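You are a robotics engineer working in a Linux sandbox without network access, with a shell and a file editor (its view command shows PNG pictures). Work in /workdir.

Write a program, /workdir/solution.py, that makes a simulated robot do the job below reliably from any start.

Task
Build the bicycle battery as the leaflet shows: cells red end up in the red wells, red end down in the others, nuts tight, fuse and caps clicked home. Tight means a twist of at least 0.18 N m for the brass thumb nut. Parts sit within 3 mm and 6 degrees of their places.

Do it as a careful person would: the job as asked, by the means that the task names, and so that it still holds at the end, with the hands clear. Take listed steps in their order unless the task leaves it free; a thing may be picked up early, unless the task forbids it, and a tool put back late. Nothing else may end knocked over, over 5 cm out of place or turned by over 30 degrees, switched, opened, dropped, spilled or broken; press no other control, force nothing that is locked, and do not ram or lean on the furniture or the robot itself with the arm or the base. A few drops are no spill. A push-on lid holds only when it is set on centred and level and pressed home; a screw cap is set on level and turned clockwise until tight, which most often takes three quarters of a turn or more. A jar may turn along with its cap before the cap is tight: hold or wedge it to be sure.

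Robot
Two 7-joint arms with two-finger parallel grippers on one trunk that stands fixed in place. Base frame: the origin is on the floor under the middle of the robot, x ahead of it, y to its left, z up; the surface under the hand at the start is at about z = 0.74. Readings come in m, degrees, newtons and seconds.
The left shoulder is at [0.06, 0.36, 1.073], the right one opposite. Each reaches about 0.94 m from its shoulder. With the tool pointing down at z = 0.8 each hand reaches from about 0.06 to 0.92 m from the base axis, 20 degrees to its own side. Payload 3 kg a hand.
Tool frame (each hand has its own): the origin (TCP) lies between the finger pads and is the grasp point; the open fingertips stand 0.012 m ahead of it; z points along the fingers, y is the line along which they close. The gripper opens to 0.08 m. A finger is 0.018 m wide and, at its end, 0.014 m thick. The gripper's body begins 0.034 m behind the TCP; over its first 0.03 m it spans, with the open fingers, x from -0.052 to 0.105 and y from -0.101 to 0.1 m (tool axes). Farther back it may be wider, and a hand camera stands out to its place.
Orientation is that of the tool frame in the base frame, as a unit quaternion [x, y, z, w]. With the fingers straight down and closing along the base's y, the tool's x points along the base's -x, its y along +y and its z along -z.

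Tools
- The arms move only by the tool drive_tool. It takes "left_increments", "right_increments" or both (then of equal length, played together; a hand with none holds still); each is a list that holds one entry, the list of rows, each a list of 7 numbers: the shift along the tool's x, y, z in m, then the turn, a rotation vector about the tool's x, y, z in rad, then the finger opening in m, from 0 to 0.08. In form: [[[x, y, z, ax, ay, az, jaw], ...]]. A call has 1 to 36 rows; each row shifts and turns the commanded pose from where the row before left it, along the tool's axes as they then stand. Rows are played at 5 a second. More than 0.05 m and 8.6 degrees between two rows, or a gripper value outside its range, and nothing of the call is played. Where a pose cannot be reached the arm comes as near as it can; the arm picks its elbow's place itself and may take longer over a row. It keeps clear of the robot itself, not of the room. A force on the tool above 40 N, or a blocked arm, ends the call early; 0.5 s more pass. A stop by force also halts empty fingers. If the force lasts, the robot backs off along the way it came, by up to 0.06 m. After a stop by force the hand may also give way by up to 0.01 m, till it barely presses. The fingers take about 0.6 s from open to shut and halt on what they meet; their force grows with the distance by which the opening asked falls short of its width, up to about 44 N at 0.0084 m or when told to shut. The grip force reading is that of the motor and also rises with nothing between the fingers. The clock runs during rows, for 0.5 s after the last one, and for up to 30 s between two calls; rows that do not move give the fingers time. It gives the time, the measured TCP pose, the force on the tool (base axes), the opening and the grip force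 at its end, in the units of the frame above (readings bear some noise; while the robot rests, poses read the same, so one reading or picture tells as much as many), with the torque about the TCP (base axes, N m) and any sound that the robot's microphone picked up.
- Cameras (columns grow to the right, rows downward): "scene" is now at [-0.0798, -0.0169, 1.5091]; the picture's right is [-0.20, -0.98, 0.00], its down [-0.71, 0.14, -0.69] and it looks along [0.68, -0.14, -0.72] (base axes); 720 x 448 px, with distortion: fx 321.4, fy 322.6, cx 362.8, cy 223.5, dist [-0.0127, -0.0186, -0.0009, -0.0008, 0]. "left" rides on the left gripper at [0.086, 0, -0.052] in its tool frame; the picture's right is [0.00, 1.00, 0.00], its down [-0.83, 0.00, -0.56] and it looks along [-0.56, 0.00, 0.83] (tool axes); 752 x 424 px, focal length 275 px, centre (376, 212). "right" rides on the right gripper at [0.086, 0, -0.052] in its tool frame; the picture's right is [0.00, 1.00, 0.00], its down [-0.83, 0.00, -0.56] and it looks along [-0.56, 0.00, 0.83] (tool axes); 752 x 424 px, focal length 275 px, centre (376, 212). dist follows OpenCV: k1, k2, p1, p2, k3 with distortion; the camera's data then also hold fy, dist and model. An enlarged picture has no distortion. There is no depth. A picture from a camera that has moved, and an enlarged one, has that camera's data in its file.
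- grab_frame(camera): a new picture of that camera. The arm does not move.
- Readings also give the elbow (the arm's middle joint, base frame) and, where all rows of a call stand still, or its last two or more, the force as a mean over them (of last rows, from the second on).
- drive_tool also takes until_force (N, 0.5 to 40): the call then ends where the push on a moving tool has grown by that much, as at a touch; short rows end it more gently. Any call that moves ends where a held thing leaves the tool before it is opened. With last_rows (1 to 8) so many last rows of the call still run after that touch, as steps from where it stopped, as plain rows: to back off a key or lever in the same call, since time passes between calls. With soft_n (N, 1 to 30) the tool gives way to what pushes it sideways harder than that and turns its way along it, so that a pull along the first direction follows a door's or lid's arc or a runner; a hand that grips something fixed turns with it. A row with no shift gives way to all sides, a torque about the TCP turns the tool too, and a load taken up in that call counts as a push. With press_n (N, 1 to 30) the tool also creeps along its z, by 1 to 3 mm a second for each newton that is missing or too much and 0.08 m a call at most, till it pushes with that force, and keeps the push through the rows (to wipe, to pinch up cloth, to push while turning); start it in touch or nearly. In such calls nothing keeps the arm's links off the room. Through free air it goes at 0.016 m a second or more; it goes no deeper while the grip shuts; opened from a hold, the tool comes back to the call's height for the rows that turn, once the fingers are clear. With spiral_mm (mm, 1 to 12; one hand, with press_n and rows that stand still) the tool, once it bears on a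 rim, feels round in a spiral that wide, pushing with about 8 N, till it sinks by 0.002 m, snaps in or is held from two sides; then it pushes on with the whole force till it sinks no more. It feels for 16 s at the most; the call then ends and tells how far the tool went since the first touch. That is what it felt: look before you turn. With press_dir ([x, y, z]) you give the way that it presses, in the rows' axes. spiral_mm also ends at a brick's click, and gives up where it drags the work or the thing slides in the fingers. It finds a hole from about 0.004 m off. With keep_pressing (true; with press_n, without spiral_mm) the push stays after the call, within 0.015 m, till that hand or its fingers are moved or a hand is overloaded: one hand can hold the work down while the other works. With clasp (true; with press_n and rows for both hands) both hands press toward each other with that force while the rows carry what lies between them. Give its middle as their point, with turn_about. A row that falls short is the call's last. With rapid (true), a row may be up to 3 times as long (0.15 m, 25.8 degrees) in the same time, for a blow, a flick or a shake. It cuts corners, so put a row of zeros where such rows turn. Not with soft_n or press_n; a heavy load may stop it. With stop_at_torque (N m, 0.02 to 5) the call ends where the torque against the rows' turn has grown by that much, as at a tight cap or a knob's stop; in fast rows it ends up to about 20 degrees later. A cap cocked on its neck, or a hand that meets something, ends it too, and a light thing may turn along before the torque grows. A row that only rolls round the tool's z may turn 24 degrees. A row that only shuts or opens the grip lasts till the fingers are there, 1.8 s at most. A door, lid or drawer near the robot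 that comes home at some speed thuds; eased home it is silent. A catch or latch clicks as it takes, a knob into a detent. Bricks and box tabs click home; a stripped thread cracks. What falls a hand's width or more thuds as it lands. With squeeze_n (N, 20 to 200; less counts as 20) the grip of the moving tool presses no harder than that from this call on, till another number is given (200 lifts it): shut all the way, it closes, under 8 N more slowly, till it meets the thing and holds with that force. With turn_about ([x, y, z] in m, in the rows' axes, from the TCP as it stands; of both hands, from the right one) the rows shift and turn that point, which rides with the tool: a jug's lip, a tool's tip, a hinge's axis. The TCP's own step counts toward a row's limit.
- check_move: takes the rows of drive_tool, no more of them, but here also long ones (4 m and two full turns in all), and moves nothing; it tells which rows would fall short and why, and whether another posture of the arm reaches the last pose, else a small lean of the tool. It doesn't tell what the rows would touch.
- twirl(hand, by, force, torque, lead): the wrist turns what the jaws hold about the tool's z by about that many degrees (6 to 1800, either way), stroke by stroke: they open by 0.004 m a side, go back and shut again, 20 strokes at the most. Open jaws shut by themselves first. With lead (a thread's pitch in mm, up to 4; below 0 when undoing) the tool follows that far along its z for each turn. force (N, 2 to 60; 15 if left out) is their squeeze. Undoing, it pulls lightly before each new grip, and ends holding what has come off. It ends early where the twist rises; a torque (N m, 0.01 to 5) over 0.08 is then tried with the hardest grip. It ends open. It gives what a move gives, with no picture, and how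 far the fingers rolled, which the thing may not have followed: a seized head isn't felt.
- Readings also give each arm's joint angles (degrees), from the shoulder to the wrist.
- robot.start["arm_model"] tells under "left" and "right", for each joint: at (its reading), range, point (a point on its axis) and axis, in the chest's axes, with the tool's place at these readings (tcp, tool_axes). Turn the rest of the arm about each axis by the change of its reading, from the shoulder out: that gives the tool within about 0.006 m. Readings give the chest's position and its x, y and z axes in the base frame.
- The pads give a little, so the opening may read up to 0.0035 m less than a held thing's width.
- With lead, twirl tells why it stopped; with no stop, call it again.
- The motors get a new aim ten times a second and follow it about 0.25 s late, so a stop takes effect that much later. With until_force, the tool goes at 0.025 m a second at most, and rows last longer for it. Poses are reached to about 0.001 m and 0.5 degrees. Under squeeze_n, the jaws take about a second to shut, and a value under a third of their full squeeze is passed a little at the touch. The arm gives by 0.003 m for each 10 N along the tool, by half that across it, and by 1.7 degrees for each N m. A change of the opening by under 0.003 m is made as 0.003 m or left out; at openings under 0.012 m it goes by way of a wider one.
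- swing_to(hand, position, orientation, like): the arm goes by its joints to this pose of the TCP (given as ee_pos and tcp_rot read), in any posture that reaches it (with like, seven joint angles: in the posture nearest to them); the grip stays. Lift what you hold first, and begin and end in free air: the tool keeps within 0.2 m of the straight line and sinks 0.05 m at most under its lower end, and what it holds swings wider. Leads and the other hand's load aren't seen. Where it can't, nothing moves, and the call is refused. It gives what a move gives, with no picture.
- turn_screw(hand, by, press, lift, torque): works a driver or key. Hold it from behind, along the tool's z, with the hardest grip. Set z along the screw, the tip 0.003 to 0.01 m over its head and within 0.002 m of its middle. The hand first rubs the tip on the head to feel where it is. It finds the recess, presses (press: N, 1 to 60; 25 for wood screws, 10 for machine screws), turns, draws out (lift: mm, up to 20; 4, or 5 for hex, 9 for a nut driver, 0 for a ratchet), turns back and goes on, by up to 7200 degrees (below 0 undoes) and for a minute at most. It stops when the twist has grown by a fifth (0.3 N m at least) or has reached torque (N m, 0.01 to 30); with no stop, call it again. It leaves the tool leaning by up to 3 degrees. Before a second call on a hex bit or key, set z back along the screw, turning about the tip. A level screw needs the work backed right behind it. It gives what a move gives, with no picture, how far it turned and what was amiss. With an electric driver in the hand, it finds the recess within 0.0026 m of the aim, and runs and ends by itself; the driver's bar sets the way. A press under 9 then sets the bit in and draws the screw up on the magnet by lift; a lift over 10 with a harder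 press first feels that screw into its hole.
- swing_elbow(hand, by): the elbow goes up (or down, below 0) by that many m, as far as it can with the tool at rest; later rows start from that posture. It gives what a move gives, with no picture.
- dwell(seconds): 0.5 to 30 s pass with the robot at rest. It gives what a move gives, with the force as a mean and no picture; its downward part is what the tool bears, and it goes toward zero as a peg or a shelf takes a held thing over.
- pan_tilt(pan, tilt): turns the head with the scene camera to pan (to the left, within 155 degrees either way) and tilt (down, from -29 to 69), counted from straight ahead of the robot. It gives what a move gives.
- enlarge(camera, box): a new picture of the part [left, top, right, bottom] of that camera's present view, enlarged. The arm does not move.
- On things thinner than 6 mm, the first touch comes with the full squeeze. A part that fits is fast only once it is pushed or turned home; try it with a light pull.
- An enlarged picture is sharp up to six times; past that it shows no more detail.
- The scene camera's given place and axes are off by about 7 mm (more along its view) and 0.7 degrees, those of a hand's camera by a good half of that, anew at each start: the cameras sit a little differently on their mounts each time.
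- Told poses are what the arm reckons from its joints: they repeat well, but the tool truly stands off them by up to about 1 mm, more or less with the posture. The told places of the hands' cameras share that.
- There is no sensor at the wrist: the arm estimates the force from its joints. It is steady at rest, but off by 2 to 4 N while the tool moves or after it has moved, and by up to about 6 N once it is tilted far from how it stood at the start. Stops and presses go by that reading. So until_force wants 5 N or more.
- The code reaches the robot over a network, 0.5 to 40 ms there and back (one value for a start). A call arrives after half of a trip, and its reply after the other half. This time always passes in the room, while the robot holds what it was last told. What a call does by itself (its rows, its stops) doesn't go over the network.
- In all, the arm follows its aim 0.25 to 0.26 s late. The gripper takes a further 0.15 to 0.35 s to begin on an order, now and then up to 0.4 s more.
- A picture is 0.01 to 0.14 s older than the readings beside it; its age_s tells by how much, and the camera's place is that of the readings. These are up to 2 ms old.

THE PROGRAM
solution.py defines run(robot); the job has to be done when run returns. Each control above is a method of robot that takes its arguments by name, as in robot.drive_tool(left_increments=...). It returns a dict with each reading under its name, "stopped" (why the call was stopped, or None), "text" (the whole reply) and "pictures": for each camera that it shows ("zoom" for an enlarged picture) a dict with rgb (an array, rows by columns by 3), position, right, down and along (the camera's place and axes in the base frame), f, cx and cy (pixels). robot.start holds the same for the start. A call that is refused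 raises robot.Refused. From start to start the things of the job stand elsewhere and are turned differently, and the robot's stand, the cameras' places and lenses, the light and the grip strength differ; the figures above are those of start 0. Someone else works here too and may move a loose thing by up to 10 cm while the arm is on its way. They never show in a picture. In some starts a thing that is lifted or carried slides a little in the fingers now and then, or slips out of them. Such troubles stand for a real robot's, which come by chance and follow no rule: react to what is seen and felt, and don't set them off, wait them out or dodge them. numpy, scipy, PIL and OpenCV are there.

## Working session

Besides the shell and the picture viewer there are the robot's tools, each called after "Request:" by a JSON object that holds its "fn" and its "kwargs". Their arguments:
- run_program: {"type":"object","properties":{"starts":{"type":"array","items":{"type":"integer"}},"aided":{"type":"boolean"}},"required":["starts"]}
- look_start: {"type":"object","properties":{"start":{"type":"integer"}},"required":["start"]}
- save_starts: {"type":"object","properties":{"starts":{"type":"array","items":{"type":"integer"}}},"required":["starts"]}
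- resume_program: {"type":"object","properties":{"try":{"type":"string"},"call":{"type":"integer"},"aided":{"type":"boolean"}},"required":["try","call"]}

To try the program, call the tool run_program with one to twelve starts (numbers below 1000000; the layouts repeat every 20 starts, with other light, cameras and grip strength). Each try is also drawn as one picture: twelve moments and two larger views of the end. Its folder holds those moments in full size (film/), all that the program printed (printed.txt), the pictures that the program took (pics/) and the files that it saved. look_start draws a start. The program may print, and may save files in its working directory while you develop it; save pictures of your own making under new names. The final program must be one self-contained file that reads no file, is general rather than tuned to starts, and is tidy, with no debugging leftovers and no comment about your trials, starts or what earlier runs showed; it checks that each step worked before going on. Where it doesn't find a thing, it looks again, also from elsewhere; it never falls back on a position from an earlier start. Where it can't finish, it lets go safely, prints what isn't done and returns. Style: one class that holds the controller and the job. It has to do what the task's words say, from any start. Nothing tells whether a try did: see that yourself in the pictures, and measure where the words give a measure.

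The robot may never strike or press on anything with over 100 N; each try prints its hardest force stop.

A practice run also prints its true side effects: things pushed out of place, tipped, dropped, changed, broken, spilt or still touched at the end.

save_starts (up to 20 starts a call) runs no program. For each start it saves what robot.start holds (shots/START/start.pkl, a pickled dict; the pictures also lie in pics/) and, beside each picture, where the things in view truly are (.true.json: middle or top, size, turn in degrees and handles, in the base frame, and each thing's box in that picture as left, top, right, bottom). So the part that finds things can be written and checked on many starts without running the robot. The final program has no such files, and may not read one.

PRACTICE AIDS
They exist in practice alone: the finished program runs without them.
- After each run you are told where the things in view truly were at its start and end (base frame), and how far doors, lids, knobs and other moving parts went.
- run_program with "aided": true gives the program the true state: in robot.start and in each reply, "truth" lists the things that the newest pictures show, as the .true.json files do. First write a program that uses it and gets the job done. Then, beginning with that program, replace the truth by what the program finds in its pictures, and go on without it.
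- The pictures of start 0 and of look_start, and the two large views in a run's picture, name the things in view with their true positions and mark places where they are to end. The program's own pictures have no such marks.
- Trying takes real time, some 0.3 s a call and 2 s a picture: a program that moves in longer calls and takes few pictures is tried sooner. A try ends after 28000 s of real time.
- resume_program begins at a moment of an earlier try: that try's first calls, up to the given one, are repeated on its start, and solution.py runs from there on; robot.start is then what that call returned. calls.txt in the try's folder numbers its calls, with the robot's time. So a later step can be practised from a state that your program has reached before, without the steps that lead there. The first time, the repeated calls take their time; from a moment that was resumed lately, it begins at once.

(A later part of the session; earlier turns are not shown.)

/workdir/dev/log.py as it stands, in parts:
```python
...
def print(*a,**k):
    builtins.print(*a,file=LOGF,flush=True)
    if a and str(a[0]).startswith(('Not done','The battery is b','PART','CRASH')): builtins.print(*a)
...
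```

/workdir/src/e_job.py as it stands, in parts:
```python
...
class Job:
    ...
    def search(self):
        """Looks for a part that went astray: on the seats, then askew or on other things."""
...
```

```bash
cd /workdir && sed -n '330,340p;354,364p' runs/026_start106/log.txt | cut -c1-260; echo; sed -n '335,384p' runs/026_start103/log.txt | grep -v "^      lea" | cut -c1-330 | head -40
```

```text
      fit#204 height_over_seat v140 s=0.97 n=237 d=[0.36 0.15 0.01] r=[-0.18 -0.17 -0.06]
      fit#205 height_over_seat v140 s=0.24 n=227 d=[-1.15  0.03  0.99] r=[ 0.05 -0.47 -0.11]
[565s c360] DONE board 14 base [662.01 -37.58] -14.2
[574s c377] identify 9s missing {} base (array([662.17, -37.28]), -13.9)
      lea61(935,88) cov64(843,-257) nut96(561,177) fus96(464,0) cap95(446,-268) cap90(586,70) nut89(454,81)
      fit#206 inspect v155 s=0.92 n=83 d=[-0.73  1.23 -0.73] r=[-0.06 -0.09  2.83]
      fit#207 inspect v156 s=0.96 n=78 d=[ 0.03 -0.7  -0.65] r=[0.62 1.24 0.92]
      fit#208 inspect v157 s=0.85 n=68 d=[0.4  0.22 0.07] r=[ 0.01  0.58 -0.48]
      play c384 lower right ok=True {'until_force': 10} z=797.2 err=[-1.34 -0.95 -0.18] rot=[-0.43 -0.09  0.07] F=[-0.6, 0.0, 3.2] T=[0.16, 0.04, -0.08] jaw=17.0/0N None
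      fit#209 inspect v158 s=0.79 n=191 d=[-0.35 -0.17  0.06] r=[0.04 0.12 0.06]
      play c386 lower right ok=True {'until_force': 7} z=772.3 err=[ 0.53 -0.83 -0.07] rot=[-0.19  0.03  0.35] F=[-1.0, 1.9, 2.8] T=[-0.09, -0.02, -0.04] jaw=17.0/0N None
      fit#220 measure_load v160 s=0.14 n=49 d=[-2.46 -0.64 -1.1 ] r=[ 0.63 -1.12  0.05]
      fit#221 measure_load v160 s=0.22 n=18 d=[ 2.22  0.3  -0.01] r=[-0.08  0.25  0.02]
      fit#222 measure_load v160 s=0.25 n=59 d=[-1.79 -0.29  0.12] r=[ 0.26 -0.78  0.02]
      fit#223 measure_load v160 s=0.17 n=18 d=[-0.06  0.01  0.06] r=[-0.   -0.03 -0.01]
      fit#224 locate_battery v161 s=0.97 n=411 d=[-0.19  0.03  0.31] r=[-0.07  0.01 -0.06]
      fit#225 locate_battery v161 s=0.98 n=177 d=[-0.03  0.12  0.03] r=[-0.   0.  -0.1]
[605s c392] SET DOWN fuse
fuse: there is no place for it
[616s c395]    swing left [8.7, -49.7, -30.2, 135.6, -22.4, 90.0, 18.2] -> [-36.8, -40.7, 0.2, 136.8, 0.4, 83.9, -6.4]
[619s c403] identify 3s missing {} base (array([660.94, -39.77]), -14.1)
      nut93(561,178) cap92(586,70) nut87(452,79) cap76(443,-271) cov64(843,-257) lea61(935,88)

      fit#219 measure_load v117 s=0.96 n=177 d=[0.11 0.05 0.06] r=[0.16 0.03 0.05]
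      fit#220 locate_battery v118 s=0.88 n=444 d=[ 0.51 -0.06  0.31] r=[ 0.02  0.01 -0.05]
      fit#221 locate_battery v118 s=0.88 n=130 d=[ 0.26 -0.09 -0.01] r=[ 0.    0.01 -0.11]
      play c314 lower left ok=True {'until_force': 10} z=887.3 err=[-0.13 -0.61  0.12] rot=[-0.01 -0.13 -0.08] F=[-2.6, 0.3, -0.6] T=[-0.04, -0.23, -0.03] jaw=9.6/30N None
      play c319 push_in left ok=True {'until_force': 7} z=839.3 err=[-0.23 -0.31  2.62] rot=[-0.01 -0.12 -0.17] F=[-1.9, 2.0, 4.7] T=[-0.21, 0.14, -0.04] jaw=9.6/30N None
      fit#222 height_over_seat v119 s=0.98 n=271 d=[ 0.32 -0.9   0.23] r=[ 0.18 -0.24  0.19]
      fit#223 height_over_seat v119 s=0.33 n=255 d=[-0.24 -0.74 -3.82] r=[-0.01 -0.08  0.14]
[514s c322] DONE board 14 base [683.85  64.38] -107.0
[525s c339] identify 9s missing {} base (array([683.89,  64.74]), -106.9)
      >> ['left hand out of reach, approached as far as the arm can: row 26 (row 26: the arm would meet the other arm; short by 0.012 m and 3.0 degrees)']
      play c341 travel left ok=False {} z=914.0 err=[-0.14 38.12 14.15] rot=[ 6.65 -2.39 -7.07] F=[-1.0, 1.8, 0.0] T=[0.02, 0.16, -0.29] jaw=30.6/0N None
fuse: the left arm didn't get there
[554s c358] identify 9s missing {} base (array([684.07,  64.33]), -106.8)
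      >> ['left hand out of reach, approached as far as the arm can: row 26 (row 26: the arm would meet the other arm; short by 0.016 m and 4.0 degrees)']
      play c360 travel left ok=False {} z=914.3 err=[-2.84 42.82 14.45] rot=[ 7.16 -2.64 -7.16] F=[0.4, 2.3, 1.2] T=[-0.13, 0.23, -0.05] jaw=30.3/0N None
fuse: the left arm didn't get there
[583s c377] identify 8s missing {} base (array([683.96,  64.61]), -106.8)
[597s c380]    swing left [1.4, -46.4, -26.0, 135.9, -18.6, 87.4, 13.3] -> [-36.7, -40.4, 0.3, 136.8, 0.1, 83.4, -6.9]
      >> ['left hand out of reach, approached as far as the arm can: row 26 (row 26: the arm would meet the other arm; short by 0.012 m and 3.0 degrees)']
      play c381 travel left ok=False {} z=917.3 err=[ 0.4  37.54 17.45] rot=[ 6.7  -2.56 -7.08] F=[0.1, 2.3, -0.9] T=[-0.03, -0.04, -0.11] jaw=30.9/0N None
fuse: the left arm didn't get there
[607s c383]    swing left [29.4, 29.1, 49.6, 107.7, -57.8, 86.5, -39.1] -> [77.0, 20.3, -5.3, 109.6, -39.0, 72.8, -49.4]
[614s c393]    swing left [31.2, 31.7, -32.9, 38.4, 25.2, 140.1, 14.0] -> [13.7, 29.5, 3.4, 38.7, 9.3, 138.1, 22.6]
[621s c402] identify 8s missing {} base (array([683.97,  63.95]), -106.9)
      >> ['left hand out of reach, approached as far as the arm can: row 26 (row 26: the arm would meet the other arm; short by 0.014 m and 3.0 degrees)']
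      play c404 travel left ok=False {} z=912.5 err=[-0.15 41.44 12.65] rot=[ 7.26 -2.25 -7.3 ] F=[-0.3, 2.8, 0.8] T=[-0.14, 0.22, -0.22] jaw=30.9/0N None
fuse: the left arm didn't get there
[650s c421] identify 8s missing {} base (array([683.11,  62.57]), -107.0)
      >> ['left hand out of reach, approached as far as the arm can: row 26 (row 26: the arm would meet the other arm; short by 0.017 m and 4.0 degrees)']
      play c423 travel left ok=False {} z=914.4 err=[-0.82 44.38 14.55] rot=[ 7.36 -2.71 -7.62] F=[-0.6, 1.9, 0.7] T=[-0.04, 0.23, -0.17] jaw=30.6/0N None
fuse: the left arm didn't get there
[679s c440] identify 9s missing {} base (array([683.19,  64.5 ]), -106.9)
[694s c443]    swing left [4.1, -47.7, -27.7, 135.8, -19.9, 88.6, 15.1] -> [-36.7, -40.5, 0.1, 136.6, 0.2, 84.0, -6.9]
      >> ['left hand out of reach, approached as far as the arm can: row 26 (row 26: the arm would meet the other arm; short by 0.015 m and 3.0 degrees)']
      play c444 travel left ok=False {} z=916.1 err=[ 1.65 40.82 16.25] rot=[ 7.07 -2.52 -7.52] F=[-0.8, 2.8, 1.9] T=[-0.16, 0.19, -0.14] jaw=31.2/0N None
fuse: the left arm didn't get there
[704s c446]    swing left [28.8, 28.9, 49.8, 108.3, -57.9, 86.4, -38.7] -> [76.7, 19.6, -5.3, 110.7, -39.4, 72.1, -48.9]
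[712s c456]    swing left [31.0, 32.3, -32.8, 37.3, 25.3, 140.8, 14.4] -> [14.4, 30.1, 2.5, 37.6, 9.6, 138.8, 22.9]
[718s c465] identify 9s missing {} base (array([683.14,  64.84]), -106.9)
[731s c467]    swing right [-11.8, 26.4, 37.1, 48.9, -5.3, 134.9, 23.1] -> [8.9, 23.0, 2.2, 49.3, 6.2, 134.7, 14.7]
```

```bash
cd /workdir && cat > dev/nuts <<'E'
#!/usr/bin/env python3
import sys,re
for l in open(f'/workdir/runs/{sys.argv[1]}/log.txt'):
    if 'GRASP nut' in l: print('\n'+l.strip()[:150])
    elif 'INSERT nut' in l or l.startswith('nut:') or 'DONE nut' in l: print('\n'+l.strip()[:150])
    elif 'twist' in l: print(' tw'+re.search(r'twist (\S+)',l)[1]+' y'+l.split('yaw ')[1].strip(),end=' |')
    elif 'screw_down' in l and 'play' in l: print(' '+('' if 'ok=True' in l else 'STOP')+'z'+re.search(r'z=([\d.]+)',l)[1],end='')
E
chmod +x dev/nuts; dev/nuts 026_start108 | cut -c1-620 | head -22; dev/nuts 026_start103 | cut -c1-620; dev/nuts 026_start107 | cut -c1-620
```

```text
[961s c557] GRASP nut right at [512.55 141.92 747.19] tilt 0 slant 0 grip [ 0.   0.  13.5] q [ 38.  49.  10.  94. -13.  38.  11.]

[964s c560] INSERT nut [74.  0.] cost 1.1 lift 0.0 slant 0 held [-0.77 -0.02  0.86]
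 z875.7 tw0.00 y-84.1 | z873.7 tw0.02 y-84.6 | z872.7 tw-0.04 y-85.1 | z872.3 tw-0.03 y-85.3 | z870.6 tw-0.05 y-85.3 | z870.6 tw-0.03 y-85.6 | z869.7 tw-0.11 y-85.6 | STOPz868.9 tw0.53 y-86.3 |
[1095s c642] DONE nut 17 base [738.67  31.24] -86.3

[1112s c648] GRASP nut left at [556.6  222.03 746.84] tilt 0 slant 0 grip [ 0.   0.  13.5] q [ 15.  31.   0. 132.  -0.  18.   1.]

[1116s c651] INSERT nut [-74.   0.] cost 2.5 lift 0.0 slant 1 held [-0.2  -0.1  -0.24]
 z875.7 tw0.00 y-86.2 | STOPz874.1 tw-0.03 y-86.6 | STOPz875.5 tw0.02 y-86.4 | STOPz876.1 tw0.00 y-86.5 | STOPz875.7 tw0.00 y-86.3 | STOPz875.6 tw-0.02 y-86.1 | STOPz874.8 tw-0.01 y-86.3 | STOPz875.8 tw0.00 y-86.3 | STOPz875.7 tw-0.01 y-86.3 | STOPz876.1 tw0.03 y-86.3 | STOPz875.9 tw0.06 y-86.1 | STOPz874.5 tw-0.02 y-86.1 | STOPz875.3 tw0.11 y-86.1 | STOPz875.3 tw-0.03 y-86.0 | STOPz875.9 tw0.00 y-86.0 | STOPz874.5 tw0.00 y-85.6 |
nut: it doesn't get tight
 STOPz875.6 tw-0.01 y-85.4 | STOPz874.5 tw0.00 y-85.4 | STOPz874.8 tw-0.02 y-85.3 | STOPz875.5 tw0.12 y-85.0 | STOPz875.2 tw-0.07 y-84.9 | STOPz874.2 tw0.10 y-84.8 | STOPz874.5 tw0.00 y-84.6 | STOPz875.0 tw-0.04 y-84.7 | STOPz875.0 tw-0.02 y-84.6 | STOPz875.0 tw0.09 y-84.5 | STOPz875.1 tw0.06 y-84.1 | STOPz874.8 tw0.01 y-84.1 | STOPz874.4 tw-0.01 y-84.0 | STOPz874.5 tw0.02 y-84.1 | STOPz874.7 tw0.12 y-84.4 | STOPz874.8 tw-0.03 y-84.4 |
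nut: it doesn't get tight
 STOPz874.5 tw0.02 y-84.6 | STOPz874.2 tw0.00 y-84.7 | STOPz874.3 tw-0.02 y-84.4 | STOPz873.0 tw-0.01 y-84.3 | STOPz874.7 tw-0.06 y-84.2 | STOPz874.6 tw-0.01 y-84.1 | STOPz874.0 tw-0.01 y-84.0 | STOPz874.3 tw-0.01 y-84.0 | STOPz873.1 tw0.05 y-84.0 | STOPz874.4 tw-0.03 y-84.0 | STOPz873.4 tw-0.03 y-83.9 | STOPz873.8 tw0.01 y-83.8 | STOPz873.6 tw0.01 y-83.7 | STOPz873.5 tw0.02 y-83.7 | STOPz873.9 tw0.04 y-83.6 | STOPz874.1 tw0.02 y-83.3 |
nut: it doesn't get tight
 STOPz874.0 tw-0.08 y-83.6 | STOPz873.8 tw0.00 y-83.5 | STOPz874.2 tw0.00 y-83.8 | STOPz873.8 tw-0.01 y-83.8 | STOPz874.2 tw-0.12 y-83.7 | STOPz874.1 tw-0.04 y-83.6 | STOPz872.6 tw0.00 y-83.7 | STOPz874.1 tw0.03 y-83.5 | STOPz873.0 tw-0.07 y-83.3 | STOPz873.5 tw0.00 y-83.4 | STOPz872.7 tw-0.06 y-83.2 | STOPz872.9 tw0.02 y-83.1 | STOPz872.4 tw-0.02 y-82.9 | STOPz873.8 tw-0.03 y-82.9 | STOPz873.1 tw-0.05 y-82.9 | STOPz873.7 tw0.00 y-83.0 |
nut: it doesn't get tight
 STOPz873.5 tw-0.04 y-82.9 | STOPz872.9 tw-0.06 y-82.8 | STOPz873.1 tw0.02 y-82.9 | STOPz872.5 tw0.02 y-83.1 | STOPz874.2 tw0.01 y-82.9 | STOPz873.3 tw-0.06 y-82.8 | STOPz872.9 tw0.02 y-82.7 | STOPz873.4 tw0.08 y-82.4 | STOPz872.3 tw0.09 y-82.4 | STOPz872.7 tw0.00 y-82.3 | STOPz873.2 tw-0.06 y-82.4 | STOPz872.7 tw-0.17 y-82.3 | STOPz872.4 tw-0.01 y-82.2 | STOPz872.8 tw0.02 y-82.3 | STOPz872.3 tw-0.02 y-82.0 | STOPz872.9 tw0.00 y-82.0 |
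nut: it doesn't get tight
 STOPz872.7 tw-0.01 y-81.9 | STOPz873.0 tw0.00 y-82.0 | STOPz872.2 tw0.04 y-82.0 | STOPz872.7 tw-0.03 y-81.7 | STOPz871.9 tw-0.09 y-81.7 | STOPz871.0 tw0.03 y-81.7 | STOPz871.5 tw-0.11 y-81.5 | STOPz872.4 tw-0.01 y-81.7 | STOPz872.9 tw0.11 y-81.8 | STOPz872.0 tw0.06 y-82.1 | STOPz872.1 tw0.00 y-82.3 | STOPz872.5 tw0.06 y-82.2 | STOPz872.0 tw-0.01 y-82.2 | STOPz871.7 tw-0.01 y-82.2 | STOPz871.7 tw0.00 y-82.2 | STOPz872.5 tw0.19 y-82.3 |
nut: it doesn't get tight

[831s c520] GRASP nut right at [394.15 255.69 748.67] tilt 0 slant 0 grip [ 0.   0.  13.5] q [62. 52. -1. 88.  1. 40.  1.]

[835s c523] INSERT nut [74.  0.] cost 1.2 lift 0.0 slant 0 held [0.39 0.35 0.58]
 z876.7 tw-0.06 y-107.0 | z874.0 tw-0.04 y-107.7 | z873.5 tw-0.02 y-108.0 | z872.6 tw-0.03 y-108.9 | z872.2 tw0.00 y-108.7 | z870.1 tw0.02 y-108.1 | z869.4 tw-0.07 y-107.5 | STOPz870.1 tw0.04 y-105.5 | STOPz868.9 tw0.18 y-104.2 | STOPz869.2 tw0.26 y-104.2 |
[997s c626] DONE nut 17 base [682.44  55.84] -104.2

[1019s c634] GRASP nut left at [429.22 189.23 746.58] tilt 0 slant 0 grip [ 0.   0.  13.5] q [  7.  23.  11. 150. -32.   8.  19.]

[1023s c637] INSERT nut [-74.   0.] cost 2.3 lift 0.0 slant 0 held [ 0.24 -0.05  0.43]
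 STOPz875.6 tw-0.02 y-103.6 | STOPz875.7 tw0.03 y-103.7 | STOPz875.8 tw-0.01 y-103.6 | STOPz875.7 tw-0.02 y-103.3 | STOPz875.2 tw0.01 y-103.3 | STOPz875.5 tw0.05 y-103.2 | STOPz875.6 tw-0.06 y-103.1 | STOPz875.6 tw-0.01 y-102.1 | STOPz875.5 tw0.07 y-102.2 | STOPz875.0 tw-0.01 y-102.9 | STOPz874.8 tw0.00 y-102.6 | STOPz875.3 tw0.06 y-102.8 | STOPz875.5 tw0.03 y-102.3 | STOPz874.8 tw-0.02 y-102.2 | STOPz875.5 tw0.02 y-102.1 | STOPz874.3 tw-0.03 y-101.9 |
nut: it doesn't get tight
 STOPz874.3 tw-0.02 y-102.2 | STOPz874.4 tw-0.02 y-101.8 | STOPz873.8 tw-0.03 y-101.5 | STOPz874.4 tw0.02 y-101.4 | STOPz874.5 tw-0.09 y-101.1 | STOPz875.1 tw0.01 y-100.9 | STOPz874.5 tw0.02 y-100.8 | STOPz875.1 tw0.00 y-100.5 | STOPz873.8 tw0.02 y-100.2 | STOPz874.5 tw-0.03 y-100.0 | STOPz874.3 tw0.01 y-99.9 | STOPz874.4 tw-0.04 y-99.6 | STOPz874.7 tw0.06 y-99.5 | STOPz874.4 tw-0.03 y-99.6 | STOPz874.5 tw-0.05 y-99.9 | STOPz874.5 tw-0.01 y-100.0 |
nut: it doesn't get tight
 STOPz873.6 tw-0.01 y-99.6 | STOPz875.1 tw0.04 y-99.5 | STOPz874.3 tw0.02 y-99.3 | STOPz874.5 tw-0.02 y-99.3 | STOPz873.9 tw0.01 y-99.1 | STOPz874.1 tw-0.01 y-99.2 | STOPz873.1 tw0.00 y-98.9 | STOPz874.8 tw-0.01 y-98.3 | STOPz874.9 tw0.01 y-98.3 | STOPz874.0 tw0.02 y-97.6 | STOPz874.5 tw0.01 y-97.6 | STOPz874.4 tw0.02 y-97.5 | STOPz873.6 tw0.00 y-97.1 | STOPz875.0 tw0.05 y-97.0 | STOPz873.5 tw-0.02 y-96.0 | STOPz873.2 tw0.03 y-95.6 |
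nut: it doesn't get tight
 z873.2 tw0.03 y-96.6 | z873.1 tw-0.05 y-95.7 | z871.4 tw-0.02 y-95.1 | z870.8 tw0.08 y-95.3 | z869.7 tw0.11 y-95.4 | STOPz869.3 tw0.22 y-95.0 |
[1973s c1403] DONE nut 18 base [664.49  49.82] -95.0

[774s c471] GRASP nut left at [393.14 159.47 747.21] tilt 0 slant 0 grip [ 0.   0.  13.5] q [ 44.  22.  -6. 154.  29.   5. -21.]

[778s c474] INSERT nut [74.  0.] cost 2.4 lift 0.0 slant 0 held [ 0.09 -0.    0.06]
 z875.8 tw-0.21 y-173.5 | STOPz876.0 tw0.03 y-174.9 | STOPz875.3 tw0.01 y-174.9 | STOPz876.1 tw0.01 y-175.1 | STOPz876.0 tw0.13 y-175.1 | STOPz874.7 tw-0.03 y-175.1 | STOPz875.4 tw0.01 y-175.2 | STOPz875.9 tw-0.09 y-175.4 | STOPz875.4 tw0.01 y-175.4 | STOPz876.0 tw-0.02 y-175.6 | STOPz875.6 tw0.02 y-175.9 | STOPz876.6 tw0.05 y-176.1 | STOPz875.5 tw0.12 y-176.1 | STOPz875.3 tw0.02 y-176.2 | STOPz874.7 tw0.09 y-176.3 | STOPz874.8 tw0.00 y-176.5 |
nut: it doesn't get tight
 z873.8 tw-0.01 y-176.4 | z873.6 tw0.00 y-176.0 | z871.8 tw0.00 y-175.7 | z871.2 tw0.06 y-175.4 | z870.8 tw-0.02 y-175.9 | z869.6 tw-0.02 y-175.3 | STOPz869.8 tw0.34 y-174.2 |
[1102s c729] DONE nut 17 base [540.14  -7.44] -174.2

[1113s c734] GRASP nut right at [290.19  98.83 746.74] tilt 0 slant 0 grip [ 0.   0.  13.5] q [ 66.  31.  -2. 132.   4.  17.  -0.]

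[1117s c737] INSERT nut [-74.   0.] cost 1.1 lift 0.0 slant 0 held [-0.38  0.    0.4 ]
 z875.0 tw-0.03 y-175.0 | z874.3 tw-0.04 y-175.0 | z872.9 tw-0.02 y-175.5 | z872.4 tw-0.04 y-175.7 | z870.7 tw-0.03 y-176.3 | z870.4 tw0.01 y-176.1 | z868.3 tw0.00 y-176.8 | STOPz868.8 tw0.53 y-177.3 |
[1255s c822] DONE nut 18 base [539.49 -10.64] -177.3
```

```bash
cd /workdir; ls; wc -l src/*; ls runs | tail -20
```

```text
__pycache__
dev
mk
pics
runs
shots
solution.py
src
start0
v
  168 src/a_geometry.py
  129 src/b_view.py
  248 src/c_parts.py
  244 src/c_survey.py
   80 src/d_arm.py
  745 src/e_job.py
 1614 total
022_start69
023_start71
023_start73
023_start74
023_start78
024_start63
024_start66
024_start70
025_start83
025_start86
025_start88
025_start92
026_start103
026_start104
026_start105
026_start106
026_start107
026_start108
026_start109
026_start110
```

```bash
cd /workdir; cat src/e_job.py
```

```text
# --------------------------------------------------------------------------------------- the job

CLEAR = 885.0  # over this height there is nothing on the table but the leaflet
LOOKOUTS = [[("left", at(570, 180, 1254) @ downward(0, 28)), ("right", at(570, -240, 1254) @ downward(0, 28))],
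            [("right", at(630, -170, 1120) @ downward(15, 20)), ("left", at(630, 150, 1120) @ downward(-15, 20))],
            [("left", at(400, 100, 1150) @ downward(-20, 34)), ("right", at(400, -100, 1150) @ downward(20, 34))],
            [("right", at(500, -480, 1200) @ downward(-20, 28)), ("left", at(500, 440, 1200) @ downward(20, 28))]]
TILES = [None] + [(left, top, left + 282, top + 159) for left in (106, 364) for top in (20, 142, 265)]
TIGHT = 0.21  # N m, with a margin
TRIES = 20  # for one step
MARGINS = {20: 0, 10: 1, 5: 3, 2: 8}  # room around the hand, and the cost of having no more

Load = namedtuple("Load", "hand kind pose width")
Way = namedtuple("Way", "cost frame tool lift")


class Trouble(Exception):
    """A step went wrong; the table is looked over before it is tried again."""


class Job:
    """Controls the robot and builds the battery."""

    def __init__(self, robot):
        self.robot, self.reading, self.heard = robot, dict(robot.start), ""
        chest = pose(1000 * np.array(self.reading["chest position"]))
        self.arm = {hand: Arm(self.reading["arm_model"][hand], chest) for hand in HANDS}
        self.jaw = {hand: self.opening(hand) for hand in HANDS}
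        self.lens = {hand: robot.grab_frame(camera=hand)["pictures"][hand] for hand in HANDS}
        self.mount = {hand: inv(self.tcp(hand)) @ camera_pose(self.lens[hand]) for hand in HANDS}
        self.calibrated, self.mapped, self.astray, self.out = False, False, False, set(HANDS)
        self.todo, self.built, self.things = list(STEPS), [], []
        self.base = self.load = None
        self.wood = self.free = np.zeros(MAP_SIZE, bool)
        self.doubts, self.balked, self.sweeps = [], [], []

    def run(self):
        tries, sure = 0, False
        while self.todo and tries < TRIES:
            left, tries = len(self.todo), tries + 1
            try:
                if not sure or not (self.load or self.mapped and self.loose()):
                    self.survey()
                sure = True
                self.advance()
            except (Trouble, self.robot.Refused) as trouble:
                print(f"{self.todo[0][0]}: {trouble}")
                sure = False
            if len(self.todo) < left:
                tries, self.balked = 0, []
        self.finish()

    def advance(self):
        """Brings the next part to its seat, or to a place from which that can be done."""
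        if not self.calibrated:
            self.calibrate()
        elif self.load:
            self.put()
        elif self.astray or not self.loose():
            self.search()
        else:
            self.take()

    def finish(self):
        try:
            if self.load:
                self.set_down(self.rests())
        except (Trouble, self.robot.Refused):
            self.let_go()
        try:
            for hand in list(self.out):
                self.park(hand)
        except (Trouble, self.robot.Refused) as trouble:
            print(trouble)
        missing = [f"{count} x {kind}" for kind, count in Counter(kind for kind, _ in self.todo).items()]
        print("Not done: " + ", ".join(missing) if missing else "The battery is built.")

    # ------------------------------------------------------------------------------- readings

    def note(self, reply):
        self.reading.update(reply)
        self.heard += "".join(line for line in reply["text"].splitlines() if line.startswith("heard"))

    def tcp(self, hand):
        frame = pose(1000 * np.array(self.reading[hand + "_ee_pos"], float))
        frame[:3, :3] = Rotation.from_quat(self.reading[hand + "_tcp_rot"]).as_matrix()
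        return frame

    def opening(self, hand):
        return float(np.clip(1000 * self.reading[hand + "_gripper_width"], 0, 80))

    def clicked(self):
        return "snap" in self.heard or "click" in self.heard

    def picture(self, hand, window=None):
        if window is None:
            picture = self.robot.grab_frame(camera=hand)["pictures"][hand]
        else:
            picture = self.robot.enlarge(camera=hand, box=[int(v) for v in window])["pictures"]["zoom"]
        return View(picture, hand, self.tcp(hand), self.opening(hand), self.mount[hand])

    def close_up(self, hand, *bodies, rim=8.0):
        """An enlarged picture that shows the bodies and a rim around them."""
        lens = self.lens[hand]
        full, centre = np.array(lens["rgb"].shape[1::-1]), (lens["cx"], lens["cy"])
        local = carry(inv(self.tcp(hand) @ self.mount[hand]), np.vstack([corners(*body) for body in bodies]))
        scale = lens["f"] / np.maximum(local[:, 2:], 20)
        low = np.clip((scale * (local[:, :2] - rim)).min(0) + centre, 0, full)
        high = np.clip((scale * (local[:, :2] + rim)).max(0) + centre, 0, full)
        zoom = np.clip(((high - low) / full).max(), 0.22, 1)
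        size = np.round(full * zoom)
        corner = np.round(np.clip((low + high - size) / 2, 0, full - size))
        return self.picture(hand, None if zoom > 0.93 else [*corner, *(corner + size)])

    # --------------------------------------------------------------------------------- moving

    def play(self, hand, poses, **options):
        """Drives the tool through poses a row apart. Tells whether it got to the last."""
        moves = [twist(inv(a) @ b) for a, b in zip([self.tcp(hand), *poses], poses)]
        rows = [[*map(float, move[:3] / 1000), *map(math.radians, move[3:]), self.jaw[hand] / 1000] for move in moves]
        for first in range(0, len(rows), 36):
            self.note(self.robot.drive_tool(**{hand + "_increments": [rows[first:first + 36]]}, **options))
            error = twist(inv(poses[first:first + 36][-1]) @ self.tcp(hand))
            if self.reading["stopped"] or norm(error[:3]) > 10 or norm(error[3:]) > 4:
                return False
        return True

    def move(self, hand, *goals, step=45.0, **options):
        poses = [self.tcp(hand)]
        for goal in goals:
            poses += self.arm[hand].path(poses[-1], goal, step)
        return self.play(hand, poses[1:] + poses[-1:], **options)

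    def set_jaw(self, hand, opening, **options):
        self.jaw[hand] = float(min(opening, 80))
        self.play(hand, [self.tcp(hand)] * 2, **options)

    def lower(self, hand, goal, force=10):
        """Goes over a pose and feels its way down to it."""
        over = raised(goal, max(self.tcp(hand)[2, 3] - goal[2, 3], 0))
        if np.abs(twist(inv(over) @ self.tcp(hand))).max() > 3:
            self.move(hand, over, step=15)
        self.move(hand, over, goal, step=5, until_force=force)
        if self.tcp(hand)[2, 3] > goal[2, 3] + 2.5:
            self.balked.append((hand, goal))
            raise Trouble("something is in the way")

    def settle(self, hand, goal):
        """Brings the tool to a pose close by as exactly as the arm can."""
        for _ in range(4):
            error = twist(inv(goal) @ self.tcp(hand))
            if norm((self.tcp(hand) - goal)[:2, 3]) < 0.3 and norm(error[:3]) < 1 and norm(error[3:]) < 0.35:
                break
            self.move(hand, raised(goal, 1.5), goal)

    def swing(self, hand, goal):
        """Goes to a pose in free air by the joints, into an easy posture."""
        self.note(self.robot.swing_to(
            hand=hand, position=(goal[:3, 3] / 1000).tolist(), like=self.arm[hand].solve([goal])[0][0].tolist(),
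            orientation=Rotation.from_matrix(goal[:3, :3]).as_quat().tolist()))

    def bulk(self, hand):
        """Points on a hand and its load, in the tool frame."""
        if not self.holds(hand):
            return hand_points(self.jaw[hand])
        return np.r_[hand_points(self.load.width), Thing(self.load.kind, self.load.pose).shell]

    def aloft(self, hand, frame):
        """A tool's pose, raised till the hand and its load are over the things on the table."""
        return raised(frame, max(0, CLEAR - carry(frame, self.bulk(hand))[:, 2].min()))

    def rise(self, hand):
        start, goal = self.tcp(hand), self.aloft(hand, self.tcp(hand))
        if goal[2, 3] > start[2, 3] + 8:
            self.move(hand, raised(start, 3), raised(start, 8), goal, step=20)
            self.check_load()
            if self.tcp(hand)[2, 3] < goal[2, 3] - 20:
                raise Trouble("the hand can't rise")

    def travel(self, hand, goal, jaw=None, parking=False):
        """Goes over everything to a pose aloft of the goal, with the other hand out of the way."""
        for other in set() if parking else self.out - {hand}:
            self.park(other)
        self.out.add(hand)
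        self.rise(hand)
        self.jaw[hand] = self.jaw[hand] if jaw is None else float(min(jaw, 80))
        arm, goal = self.arm[hand], self.aloft(hand, goal)
        if np.abs(arm.solve([self.tcp(hand)])[0][0] - self.reading[hand + "_joint angles"]).max() > 35:
            self.move(hand, raised(self.aloft(hand, self.tcp(hand)), 50))
            self.swing(hand, self.tcp(hand))
        stops = [self.tcp(hand), goal]
        if arm.solve(arm.path(*stops, 45))[1].min() < 3:
            stops[1:1] = [arm.drawn_in(stop) for stop in stops]
        path = [frame for leg in zip(stops, stops[1:]) for frame in arm.path(*leg, 15)]
        lift = self.terrain().lift(path, self.bulk(hand), 20).max()
        stops = [raised(stop, lift + 5) for stop in stops] + [goal] if lift > 0 else stops[1:]
        arrived = self.move(hand, *stops)
        self.check_load()
        if not arrived:
            self.balked.append((hand, goal))
            raise Trouble(f"the {hand} arm didn't get there")

    def park(self, hand):
        self.travel(hand, at(330, HANDS[hand] * 560, 1150) @ downward(HANDS[hand] * 30), parking=True)
        self.out.discard(hand)

    # ------------------------------------------------------------------------ what stands where

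    def holds(self, hand):
        return self.load is not None and self.load.hand == hand

    def held_body(self):
        return self.load and (self.tcp(self.load.hand) @ self.load.pose, SHAPE[self.load.kind])

    def loose(self):
        """The parts on the table that suit the next step."""
        return [thing for thing in self.things if thing.kind == self.todo[0][0]]

    def seats(self):
        return [step for step in self.todo if step[0] == self.todo[0][0]]

    def battery(self):
        return SHAPE["base"] + [prism for kind, seat in self.built for prism in placed(SHAPE[kind], seat)]

    def bodies(self, but=None):
        bodies = [thing.body for thing in self.things if thing is not but]
        return bodies if self.base is None else bodies + [(self.base, self.battery())]

    def terrain(self, but=None):
        """The heights of all but one thing. If that lies askew, the wood is no higher than it lies."""
        askew = but is not None and but.spread is ASKEW
        lowest = np.clip(but.shell[:, 2].min(), TRAY_TOP, WOOD_TOP) if askew else WOOD_TOP
        return Terrain(self.bodies(but), self.wood, lowest)

    def survey(self):
        """Looks over the table, from more places while a big thing or the next part is missing."""
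        self.sweeps, self.mapped = [], self.load is None
        for lookouts in LOOKOUTS:
            for hand, tool in lookouts:
                if not self.holds(hand):
                    with suppress(Trouble):
                        self.travel(hand, tool, jaw=80)
                    self.sweeps.append([self.picture(hand, tile) for tile in TILES])
            missing = self.identify()
            if not any(missing[kind] for kind in ("leaflet", "base", "cover", "holder", "board", self.todo[0][0])):
                return
        if self.base is None:
            raise Trouble("the base is not found")

    def search(self):
        """Looks for a part that went astray: on the seats, then askew or on other things."""
        if self.search_seats():
            return
        self.astray = False
        if len(self.loose()) < len(self.seats()):
            self.search_strays()
        if not self.loose():
            self.doubts = []
            raise Trouble("it is not found")
        self.take()

    def search_strays(self):
        """Goes through the survey's pictures again, less the known small things. All views must agree on a find."""
        tops, terrain = [TopView(views) for views in self.sweeps], self.terrain()
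        known = self.things + [Thing(kind, self.base @ seat, shape=[rod(10.5, 64, 70)] if "cell" in kind else None)
                               for kind, seat in self.built]
        for top in tops:
            top.remove([thing.body for thing in known if thing.kind not in ("holder", "board", "cover")])
        strays = find_strays(tops, self.todo[0][0], np.maximum(terrain.height, self.wood * (TABLE + 11)))
        strays = sorted(filter(terrain.bears, strays), key=lambda thing: -thing.quality * self.trust(thing))[:24]
        for thing in strays:
            found = thing.locate([view for views in self.sweeps for view in views[1:]], self.bodies())
            thing.pose, thing.quality = found.pose, found.support
        self.things += choose(filter(terrain.bears, strays), {self.todo[0][0]: 1}, self.trust)

    def identify(self):
        """Finds the things in the survey's pictures. Tells how many of each kind are missing.

        A thing that doesn't show this time is taken to be where it was, unless there is doubt about it.
        """
        tops, known = [TopView(views) for views in self.sweeps], self.things
        wanted = Counter(["leaflet", "base"] + [kind for kind, _ in self.todo[self.load is not None:]])
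        self.things = find_things(tops, [LEAFLET], wanted, self.trust)
        for base in find_things(tops, [battery_look(self.built, self.base)], wanted, self.trust, self.battery()):
            self.base = base.pose
        for looks in LOOKS:
            self.things += find_things(tops, looks, wanted, self.trust)
        self.things += choose([thing for thing in known if self.trust(thing) == 1], wanted, self.trust, self.things)
        free = np.max([top.shows(TABLE, "table") & top.table for top in tops], 0)
        wood = np.max([top.shows(WOOD_TOP - 6, "brass orange") & top.table for top in tops], 0)
        self.free = cv2.morphologyEx(free, cv2.MORPH_CLOSE, np.ones((3, 3))) > 0
        self.wood = cv2.morphologyEx(wood * ~self.free, cv2.MORPH_OPEN, np.ones((3, 3))) > 0
        return wanted

    def trust(self, thing):
        """Less for a thing where one like it could not be taken; none for one that is built in."""
        if any(thing.is_like(Thing(kind, self.base @ seat)) for kind, seat in self.built):
            return 0.0
        return 0.8 ** sum(map(thing.is_like, self.doubts))

    def calibrate(self):
< truncated lines 302-464 >
...f.ways(thing.kind, [thing.pose], [grip], self.terrain(thing), "take").get((hand, 0))
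            if way is None:
                return
            self.lower(hand, raised(way.tool, way.lift + height), force=10 if height else 7)
        self.grasp(hand, thing, grip)

    def nudges(self, thing):
        """Ways to push a part to where it can be taken: the cost, the hand, and the tool's first and last pose."""
        kind, shell, terrain = thing.kind, thing.shell, self.terrain(thing)
        low, core = shell[:, 2].min(), shell + (thing.middle - shell) * (0.4, 0.4, 0)
        tips = [Grip(downward(yaw, lean) @ at(z=-12), -HANDLING[kind].play, 0)
                for yaw in range(0, 360, 30) for lean in (0, 25, -25, 45, -45)]
        for yaw in FULL_TURN:
            ahead = at(*thing.middle[:2], low + min(np.ptp(shell[:, 2]) / 3, 7), yaw)
            shifts = [at(*ahead[:2, 0] * far) for far in range(10, 141, 10)]
            open_way = np.cumprod(terrain.lift(shifts, core, 0) < 4).sum()
            if open_way < 4:
                continue
            behind = ahead @ at(carry(inv(ahead), shell)[:, 0].min() - 18)
            pushes = self.ways(kind, [behind], tips, terrain, "take")
            for count in range(4, open_way + 1, 5) if pushes else []:
                end = shifts[count - 1]
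                takes = self.ways_at(end @ thing.pose, grips(kind), terrain, "take").values()
                if not takes or not self.free[map_index(carry(end, thing.middle))]:
                    continue
                for (hand, _), way in pushes.items():
                    tools = [shift @ raised(way.tool, way.lift) for shift in [at(), *shifts[:count + 1]]]
                    if terrain.lift(tools, hand_points(0), 2).max() < 1:
                        yield way.cost + min(take.cost for take in takes) + count / 2, hand, tools[0], tools[-1]

    def nudge(self, thing):
        """Pushes a part into the open with the shut fingers. Tells whether there was a way to."""
        for _, hand, first, last in sorted(self.nudges(thing), key=lambda push: push[0]):
            if self.arm[hand].solve([last])[1][0] > 3:
                self.travel(hand, first, jaw=0)
                self.lower(hand, first, force=7)
                self.things.remove(thing)
                self.move(hand, last, step=5, until_force=8)
                return True
        return False

    def grasp(self, hand, thing, grip):
        """Shuts the jaws on a part and measures how it sits in them, while it still stands."""
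        self.set_jaw(hand, 0, squeeze_n=HANDLING[thing.kind].squeeze)
        if not 0.4 * grip.width < self.opening(hand) < grip.width + 3:
            self.balked.append((hand, self.tcp(hand)))
            self.doubts.append(thing)
            self.set_jaw(hand, grip.width + HANDLING[thing.kind].play)
            raise Trouble("the jaws didn't take it")
        view, best = self.close_up(hand, thing.body), Fit(thing.pose, 0.0, 0)
        tilt = 3 if thing.spread is ASKEW else 0.3
        for turn in (0, 22, -22):
            if best.support < 0.6:
                guess = at(*thing.middle, turn) @ at(*-thing.middle) @ thing.pose
                found = fit([view], thing.shape, guess, (2, 2, tilt, tilt, tilt, 4), 3, self.bodies(thing))
                best = found if found.support > best.support + 0.1 else best
        self.things.remove(thing)
        self.astray = True
        self.load = Load(hand, thing.kind, inv(view.tcp) @ best.pose, self.opening(hand))
        self.rise(hand)
        self.put()

    def check_load(self):
        if self.load and self.opening(self.load.hand) < self.load.width - 4:
            self.load = None
            raise Trouble("it slipped out of the fingers")

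    def measure_load(self):
        """Follows the load if it has slid in the fingers. Tells whether its pose is known."""
        guess, shape = self.held_body()
        view, others = self.close_up(self.load.hand, (guess, shape), rim=10), self.bodies()
        best = steady = fit([view], shape, guess, (0.15, 0.3, 0.15, 0.4, 0.15, 0.3), 1, others, view.tcp)
        for slide, turn in product((0, 5), (0, 6, -6, 15, -15)):
            if best.support < 0.8:
                slid = view.tcp @ pose((0, 0, slide), (0, turn, 0)) @ self.load.pose
                found = fit([view], shape, slid, (3, 0.3, 2, 0.5, 3, 0.5), 3, others, view.tcp)
                best = found if found.support > max(best.support, steady.support + 0.1) else best
        if best.support > 0.4:
            self.load = self.load._replace(pose=inv(view.tcp) @ best.pose)
        return best.support > 0.4

    # -------------------------------------------------------------------------- putting it down

    def put(self):
        kind = self.load.kind
        ways = [(self.load_way([self.base @ step[1] @ turn for turn in symmetries(kind)], "seat"), step)
                for step in self.seats()]
        ways = [(way, step) for way, step in ways if way]
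        if ways:
            self.insert(*min(ways, key=lambda pair: pair[0].cost))
        else:
            self.set_down(*self.relays(self.seat_costs()))

    def set_down(self, frames, onward=None):
        """Leaves the load on the table in the handiest of these poses."""
        hand, kind = self.load[:2]
        ways = [self.load_way([frame @ turn for turn in symmetries(kind)], "leave") for frame in frames]
        totals = [way.cost + cost if way else np.inf for way, cost in zip(ways, onward or [0] * len(ways))]
        if min(totals, default=np.inf) == np.inf:
            raise Trouble("there is no place for it")
        way = ways[np.argmin(totals)]
        self.travel(hand, way.tool)
        self.lower(hand, raised(way.tool, way.lift + 12))
        self.move(hand, raised(way.tool, way.lift + 4), raised(way.tool, way.lift - 1), step=3, until_force=6)
        self.check_load()
        self.things.append(Thing(kind, way.frame))
        self.astray = False
        self.let_go()
        self.rise(hand)

    def let_go(self):
        load, self.load = self.load, None
        if load:
            self.set_jaw(load.hand, load.width + HANDLING[load.kind].play)

    def peek(self, hand, tool, aside):
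        """Goes to where the camera sees the battery past the load."""
        tools = [self.aloft(hand, self.base @ at(y=e * aside) @ inv(self.base) @ tool) for e in ENDS]
        lifts = self.terrain().lift(tools, self.bulk(hand), 10)
        tools = [raised(tool, lift) for tool, lift in zip(tools, lifts)]
        self.travel(hand, tools[np.argmax(np.minimum(self.arm[hand].solve(tools)[1], 40) - lifts / 4)])

    def insert(self, way, step):
        """Brings the load over its seat, by the camera, and lowers it onto it."""
        hand, kind = self.load[:2]
        handling, target = HANDLING[kind], inv(self.base) @ way.frame
        self.peek(hand, way.tool, handling.aside)
        if not self.measure_load():
            self.set_down(self.rests())
            raise Trouble("it sits oddly in the fingers")
        for _ in range(1 if handling.aside else 2):
            way = self.load_way([self.locate_battery(hand, kind) @ target], "seat")
            if way is None:
                return
            if handling.aside:
                self.travel(hand, way.tool)
            if self.tcp(hand)[2, 3] > way.tool[2, 3] + handling.entry + 7:
                self.lower(hand, raised(way.tool, handling.entry + 4))
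        self.heard = ""
        if not self.push_in(way):
            raise Trouble("it didn't go in")
        if kind == "nut":
            self.screw_down(hand, step)
        self.let_go()
        self.confirm(hand, step)

    def push_in(self, way):
        """Lowers the load onto its seat, centring it anew if it catches. Tells whether it may be let go."""
        hand, kind = self.load[:2]
        handling, tight = HANDLING[kind], kind in SITS_ON
        top, end = handling.entry + 3, -16 if tight else way.lift or -2.5
        for _ in range(3):
            self.settle(hand, raised(way.tool, top))
            heights = {z for z in [*np.arange(top - 2, top - 11, -2), end + 4, end + 2] if end < z < top} | {end}
            self.move(hand, *[raised(way.tool, height) for height in sorted(heights, reverse=True)],
                      step=2 if tight else 5, until_force=handling.push)
            self.check_load()
            if tight and not self.clicked():
                self.measure_load()
            part = self.held_body()[0]
            guided = (part - way.frame)[2, 3] < (handling.entry - 1.4 if tight else handling.drop + 2.5)
            if self.clicked() or guided and tilt_of(part) < 8:
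                return True
            top = self.tcp(hand)[2, 3] - way.tool[2, 3] + 1
        return tight

    def confirm(self, hand, step):
        """Presses a part home where it needs that, and ticks its step off if it then sits right."""
        kind = step[0]
        self.rise(hand)
        for force in (24, 30, 36, None):
            height = self.height_over_seat(hand, step, HANDLING[kind].entry / 2)
            if height is None:
                raise Trouble("it is not on its seat")
            if height < 2.2 and (kind not in SITS_ON or self.clicked() or force is None and height < 1):
                break
            if force is None or kind in ("nut", "spacer"):
                raise Trouble("it doesn't go down")
            hand = self.press(hand, step, force)
        self.todo = [other for other in self.todo if other is not step]
        self.built.append(step)
        self.mapped &= kind != "board"
        self.astray = False

    def height_over_seat(self, hand, step, likely):
        """How far a part stands over its seat, looked for there and at a likely height; None if it is not seen."""
        kind, seat = step[0], self.base @ step[1]
        view = self.close_up(hand, (seat, SHAPE[kind]), rim=20)
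        rest = [other for other in [("base", at()), *self.built] if other is not step]
        others = [(self.base @ place, SHAPE[name]) for name, place in rest]
        others += [thing.body for thing in self.things] + [self.held_body()] * self.holds(hand)
        best = best_of(fit([view], SHAPE[kind], raised(seat, up), (0.6, 0.6, 3, 0.5, 0.5, 0.5), 2.5, others)
                       for up in (0, likely))
        if kind == "fuse" and best.support < 0.65:
            tipped = [seat @ pose((-tip / 12, 0, 4), (0, tip, 0)) for tip in (-24, -12, 12, 24)]
            best = best_of([best] + [fit([view], SHAPE[kind], one, (2, 2, 2, 5, 5, 5), 2.5, others) for one in tipped])
        return (best.pose - seat)[2, 3] if best.support > 0.55 and has_its_colour(kind, best.pose, view) else None

    def press(self, hand, step, force):
        """Pushes a part down with the shut fingers of this hand or, if need be, the other. Tells which."""
        kind, seat = step
        top = max(prism.high for prism in SHAPE[kind] if prism.x == 0)
        frames = [self.base @ seat @ turn for turn in symmetries(kind)]
        tips = Grip(at(z=top + 12) @ downward(90), -HANDLING[kind].play, 0)
        ways = self.ways(kind, frames, [tips], self.terrain(), "seat")
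        if not ways:
            raise Trouble("no hand can press it")
        hand = hand if (hand, 0) in ways else next(iter(ways))[0]
        tool = ways[hand, 0].tool
        self.travel(hand, tool, jaw=40)
        tool = self.locate_battery(hand, kind) @ inv(self.base) @ tool
        self.jaw[hand] = 0.0
        self.move(hand, raised(tool, self.tcp(hand)[2, 3] - tool[2, 3]), raised(tool, -22), step=2, until_force=force)
        self.jaw[hand] = 40.0
        self.rise(hand)
        return hand

    def search_seats(self):
        """Looks whether a part that went astray is on a seat, and goes on with it there. Tells if so."""
        kind = self.todo[0][0]
        for step in self.seats():
            self.things = [thing for thing in self.things if not thing.is_like(Thing(kind, self.base @ step[1]))]
            ways = self.ways_at(self.base @ step[1], grips(kind), self.terrain(), "seat")
            if ways:
                (hand, index), way = min(ways.items(), key=lambda item: item[1].cost)
                self.travel(hand, way.tool, jaw=grips(kind)[index].width + HANDLING[kind].play)
                self.locate_battery(hand, kind)
                if self.height_over_seat(hand, step, HANDLING[kind].entry) is not None:
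                    if kind == "nut":
                        self.screw_down(hand, step)
                    self.confirm(hand, step)
                    return True
        return False

    # ------------------------------------------------------------------------------- the nuts

    def roll(self, hand, start, axis, by, step, lead=0.0, **options):
        """Turns the tool from a pose clockwise about an upright axis, going down by the lead in each turn."""
        angles = np.linspace(0, by, math.ceil(abs(by) / step) + 1)
        poses = [at(*axis, -lead * a / 360, -a) @ at(*-axis) @ start for a in angles]
        return self.play(hand, poses + poses[-1:], **options)

    def screw_down(self, hand, step):
        """Turns a nut down its stud, stroke by stroke, till it is tight.

        The twist is the torque that goes when the jaws open. The fingers slide round a tight nut
        before the battery turns along.
        """
        for _ in range(16):
            if not self.load:
                self.regrip(hand, step)
            axis = self.held_body()[0][:2, 3]
            room = self.arm[hand].limits[6, 1] - 25 - self.reading[hand + "_joint angles"][6]
            if not self.roll(hand, raised(self.tcp(hand), -0.7), axis, room, 12, THREAD, stop_at_torque=0.3):
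                self.roll(hand, self.tcp(hand), axis, 12, 3)
            torque = self.reading[hand + "_ft_torque"][2]
            self.let_go()
            if torque - self.reading[hand + "_ft_torque"][2] > TIGHT:
                return
        raise Trouble("it doesn't get tight")

    def regrip(self, hand, step):
        """Winds the open hand back and takes the nut on its stud."""
        tool, handling = self.tcp(hand), HANDLING["nut"]
        back = self.arm[hand].limits[6, 0] + 20 - self.reading[hand + "_joint angles"][6]
        self.roll(hand, tool, tool[:2, 3], min(back, -1), 23.9)
        seat = self.locate_battery(hand, "nut") @ step[1]
        height = self.height_over_seat(hand, step, min((tool - seat)[2, 3] - handling.height, handling.entry))
        if height is None:
            raise Trouble("it is not on its stud")
        nut = raised(seat, height)
        goal = at(*nut[:3, 3] + (0, 0, handling.height)) @ downward(yaw_of(self.tcp(hand)))
        if self.tcp(hand)[2, 3] > goal[2, 3] + 4:
            self.lower(hand, raised(goal, 2))
        self.settle(hand, goal)
        self.set_jaw(hand, 0, squeeze_n=handling.squeeze)
        self.load = Load(hand, "nut", inv(self.tcp(hand)) @ nut, 2 * SHAPE["nut"][0].half_x)
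        self.check_load()


def run(robot):
    Job(robot).run()
```

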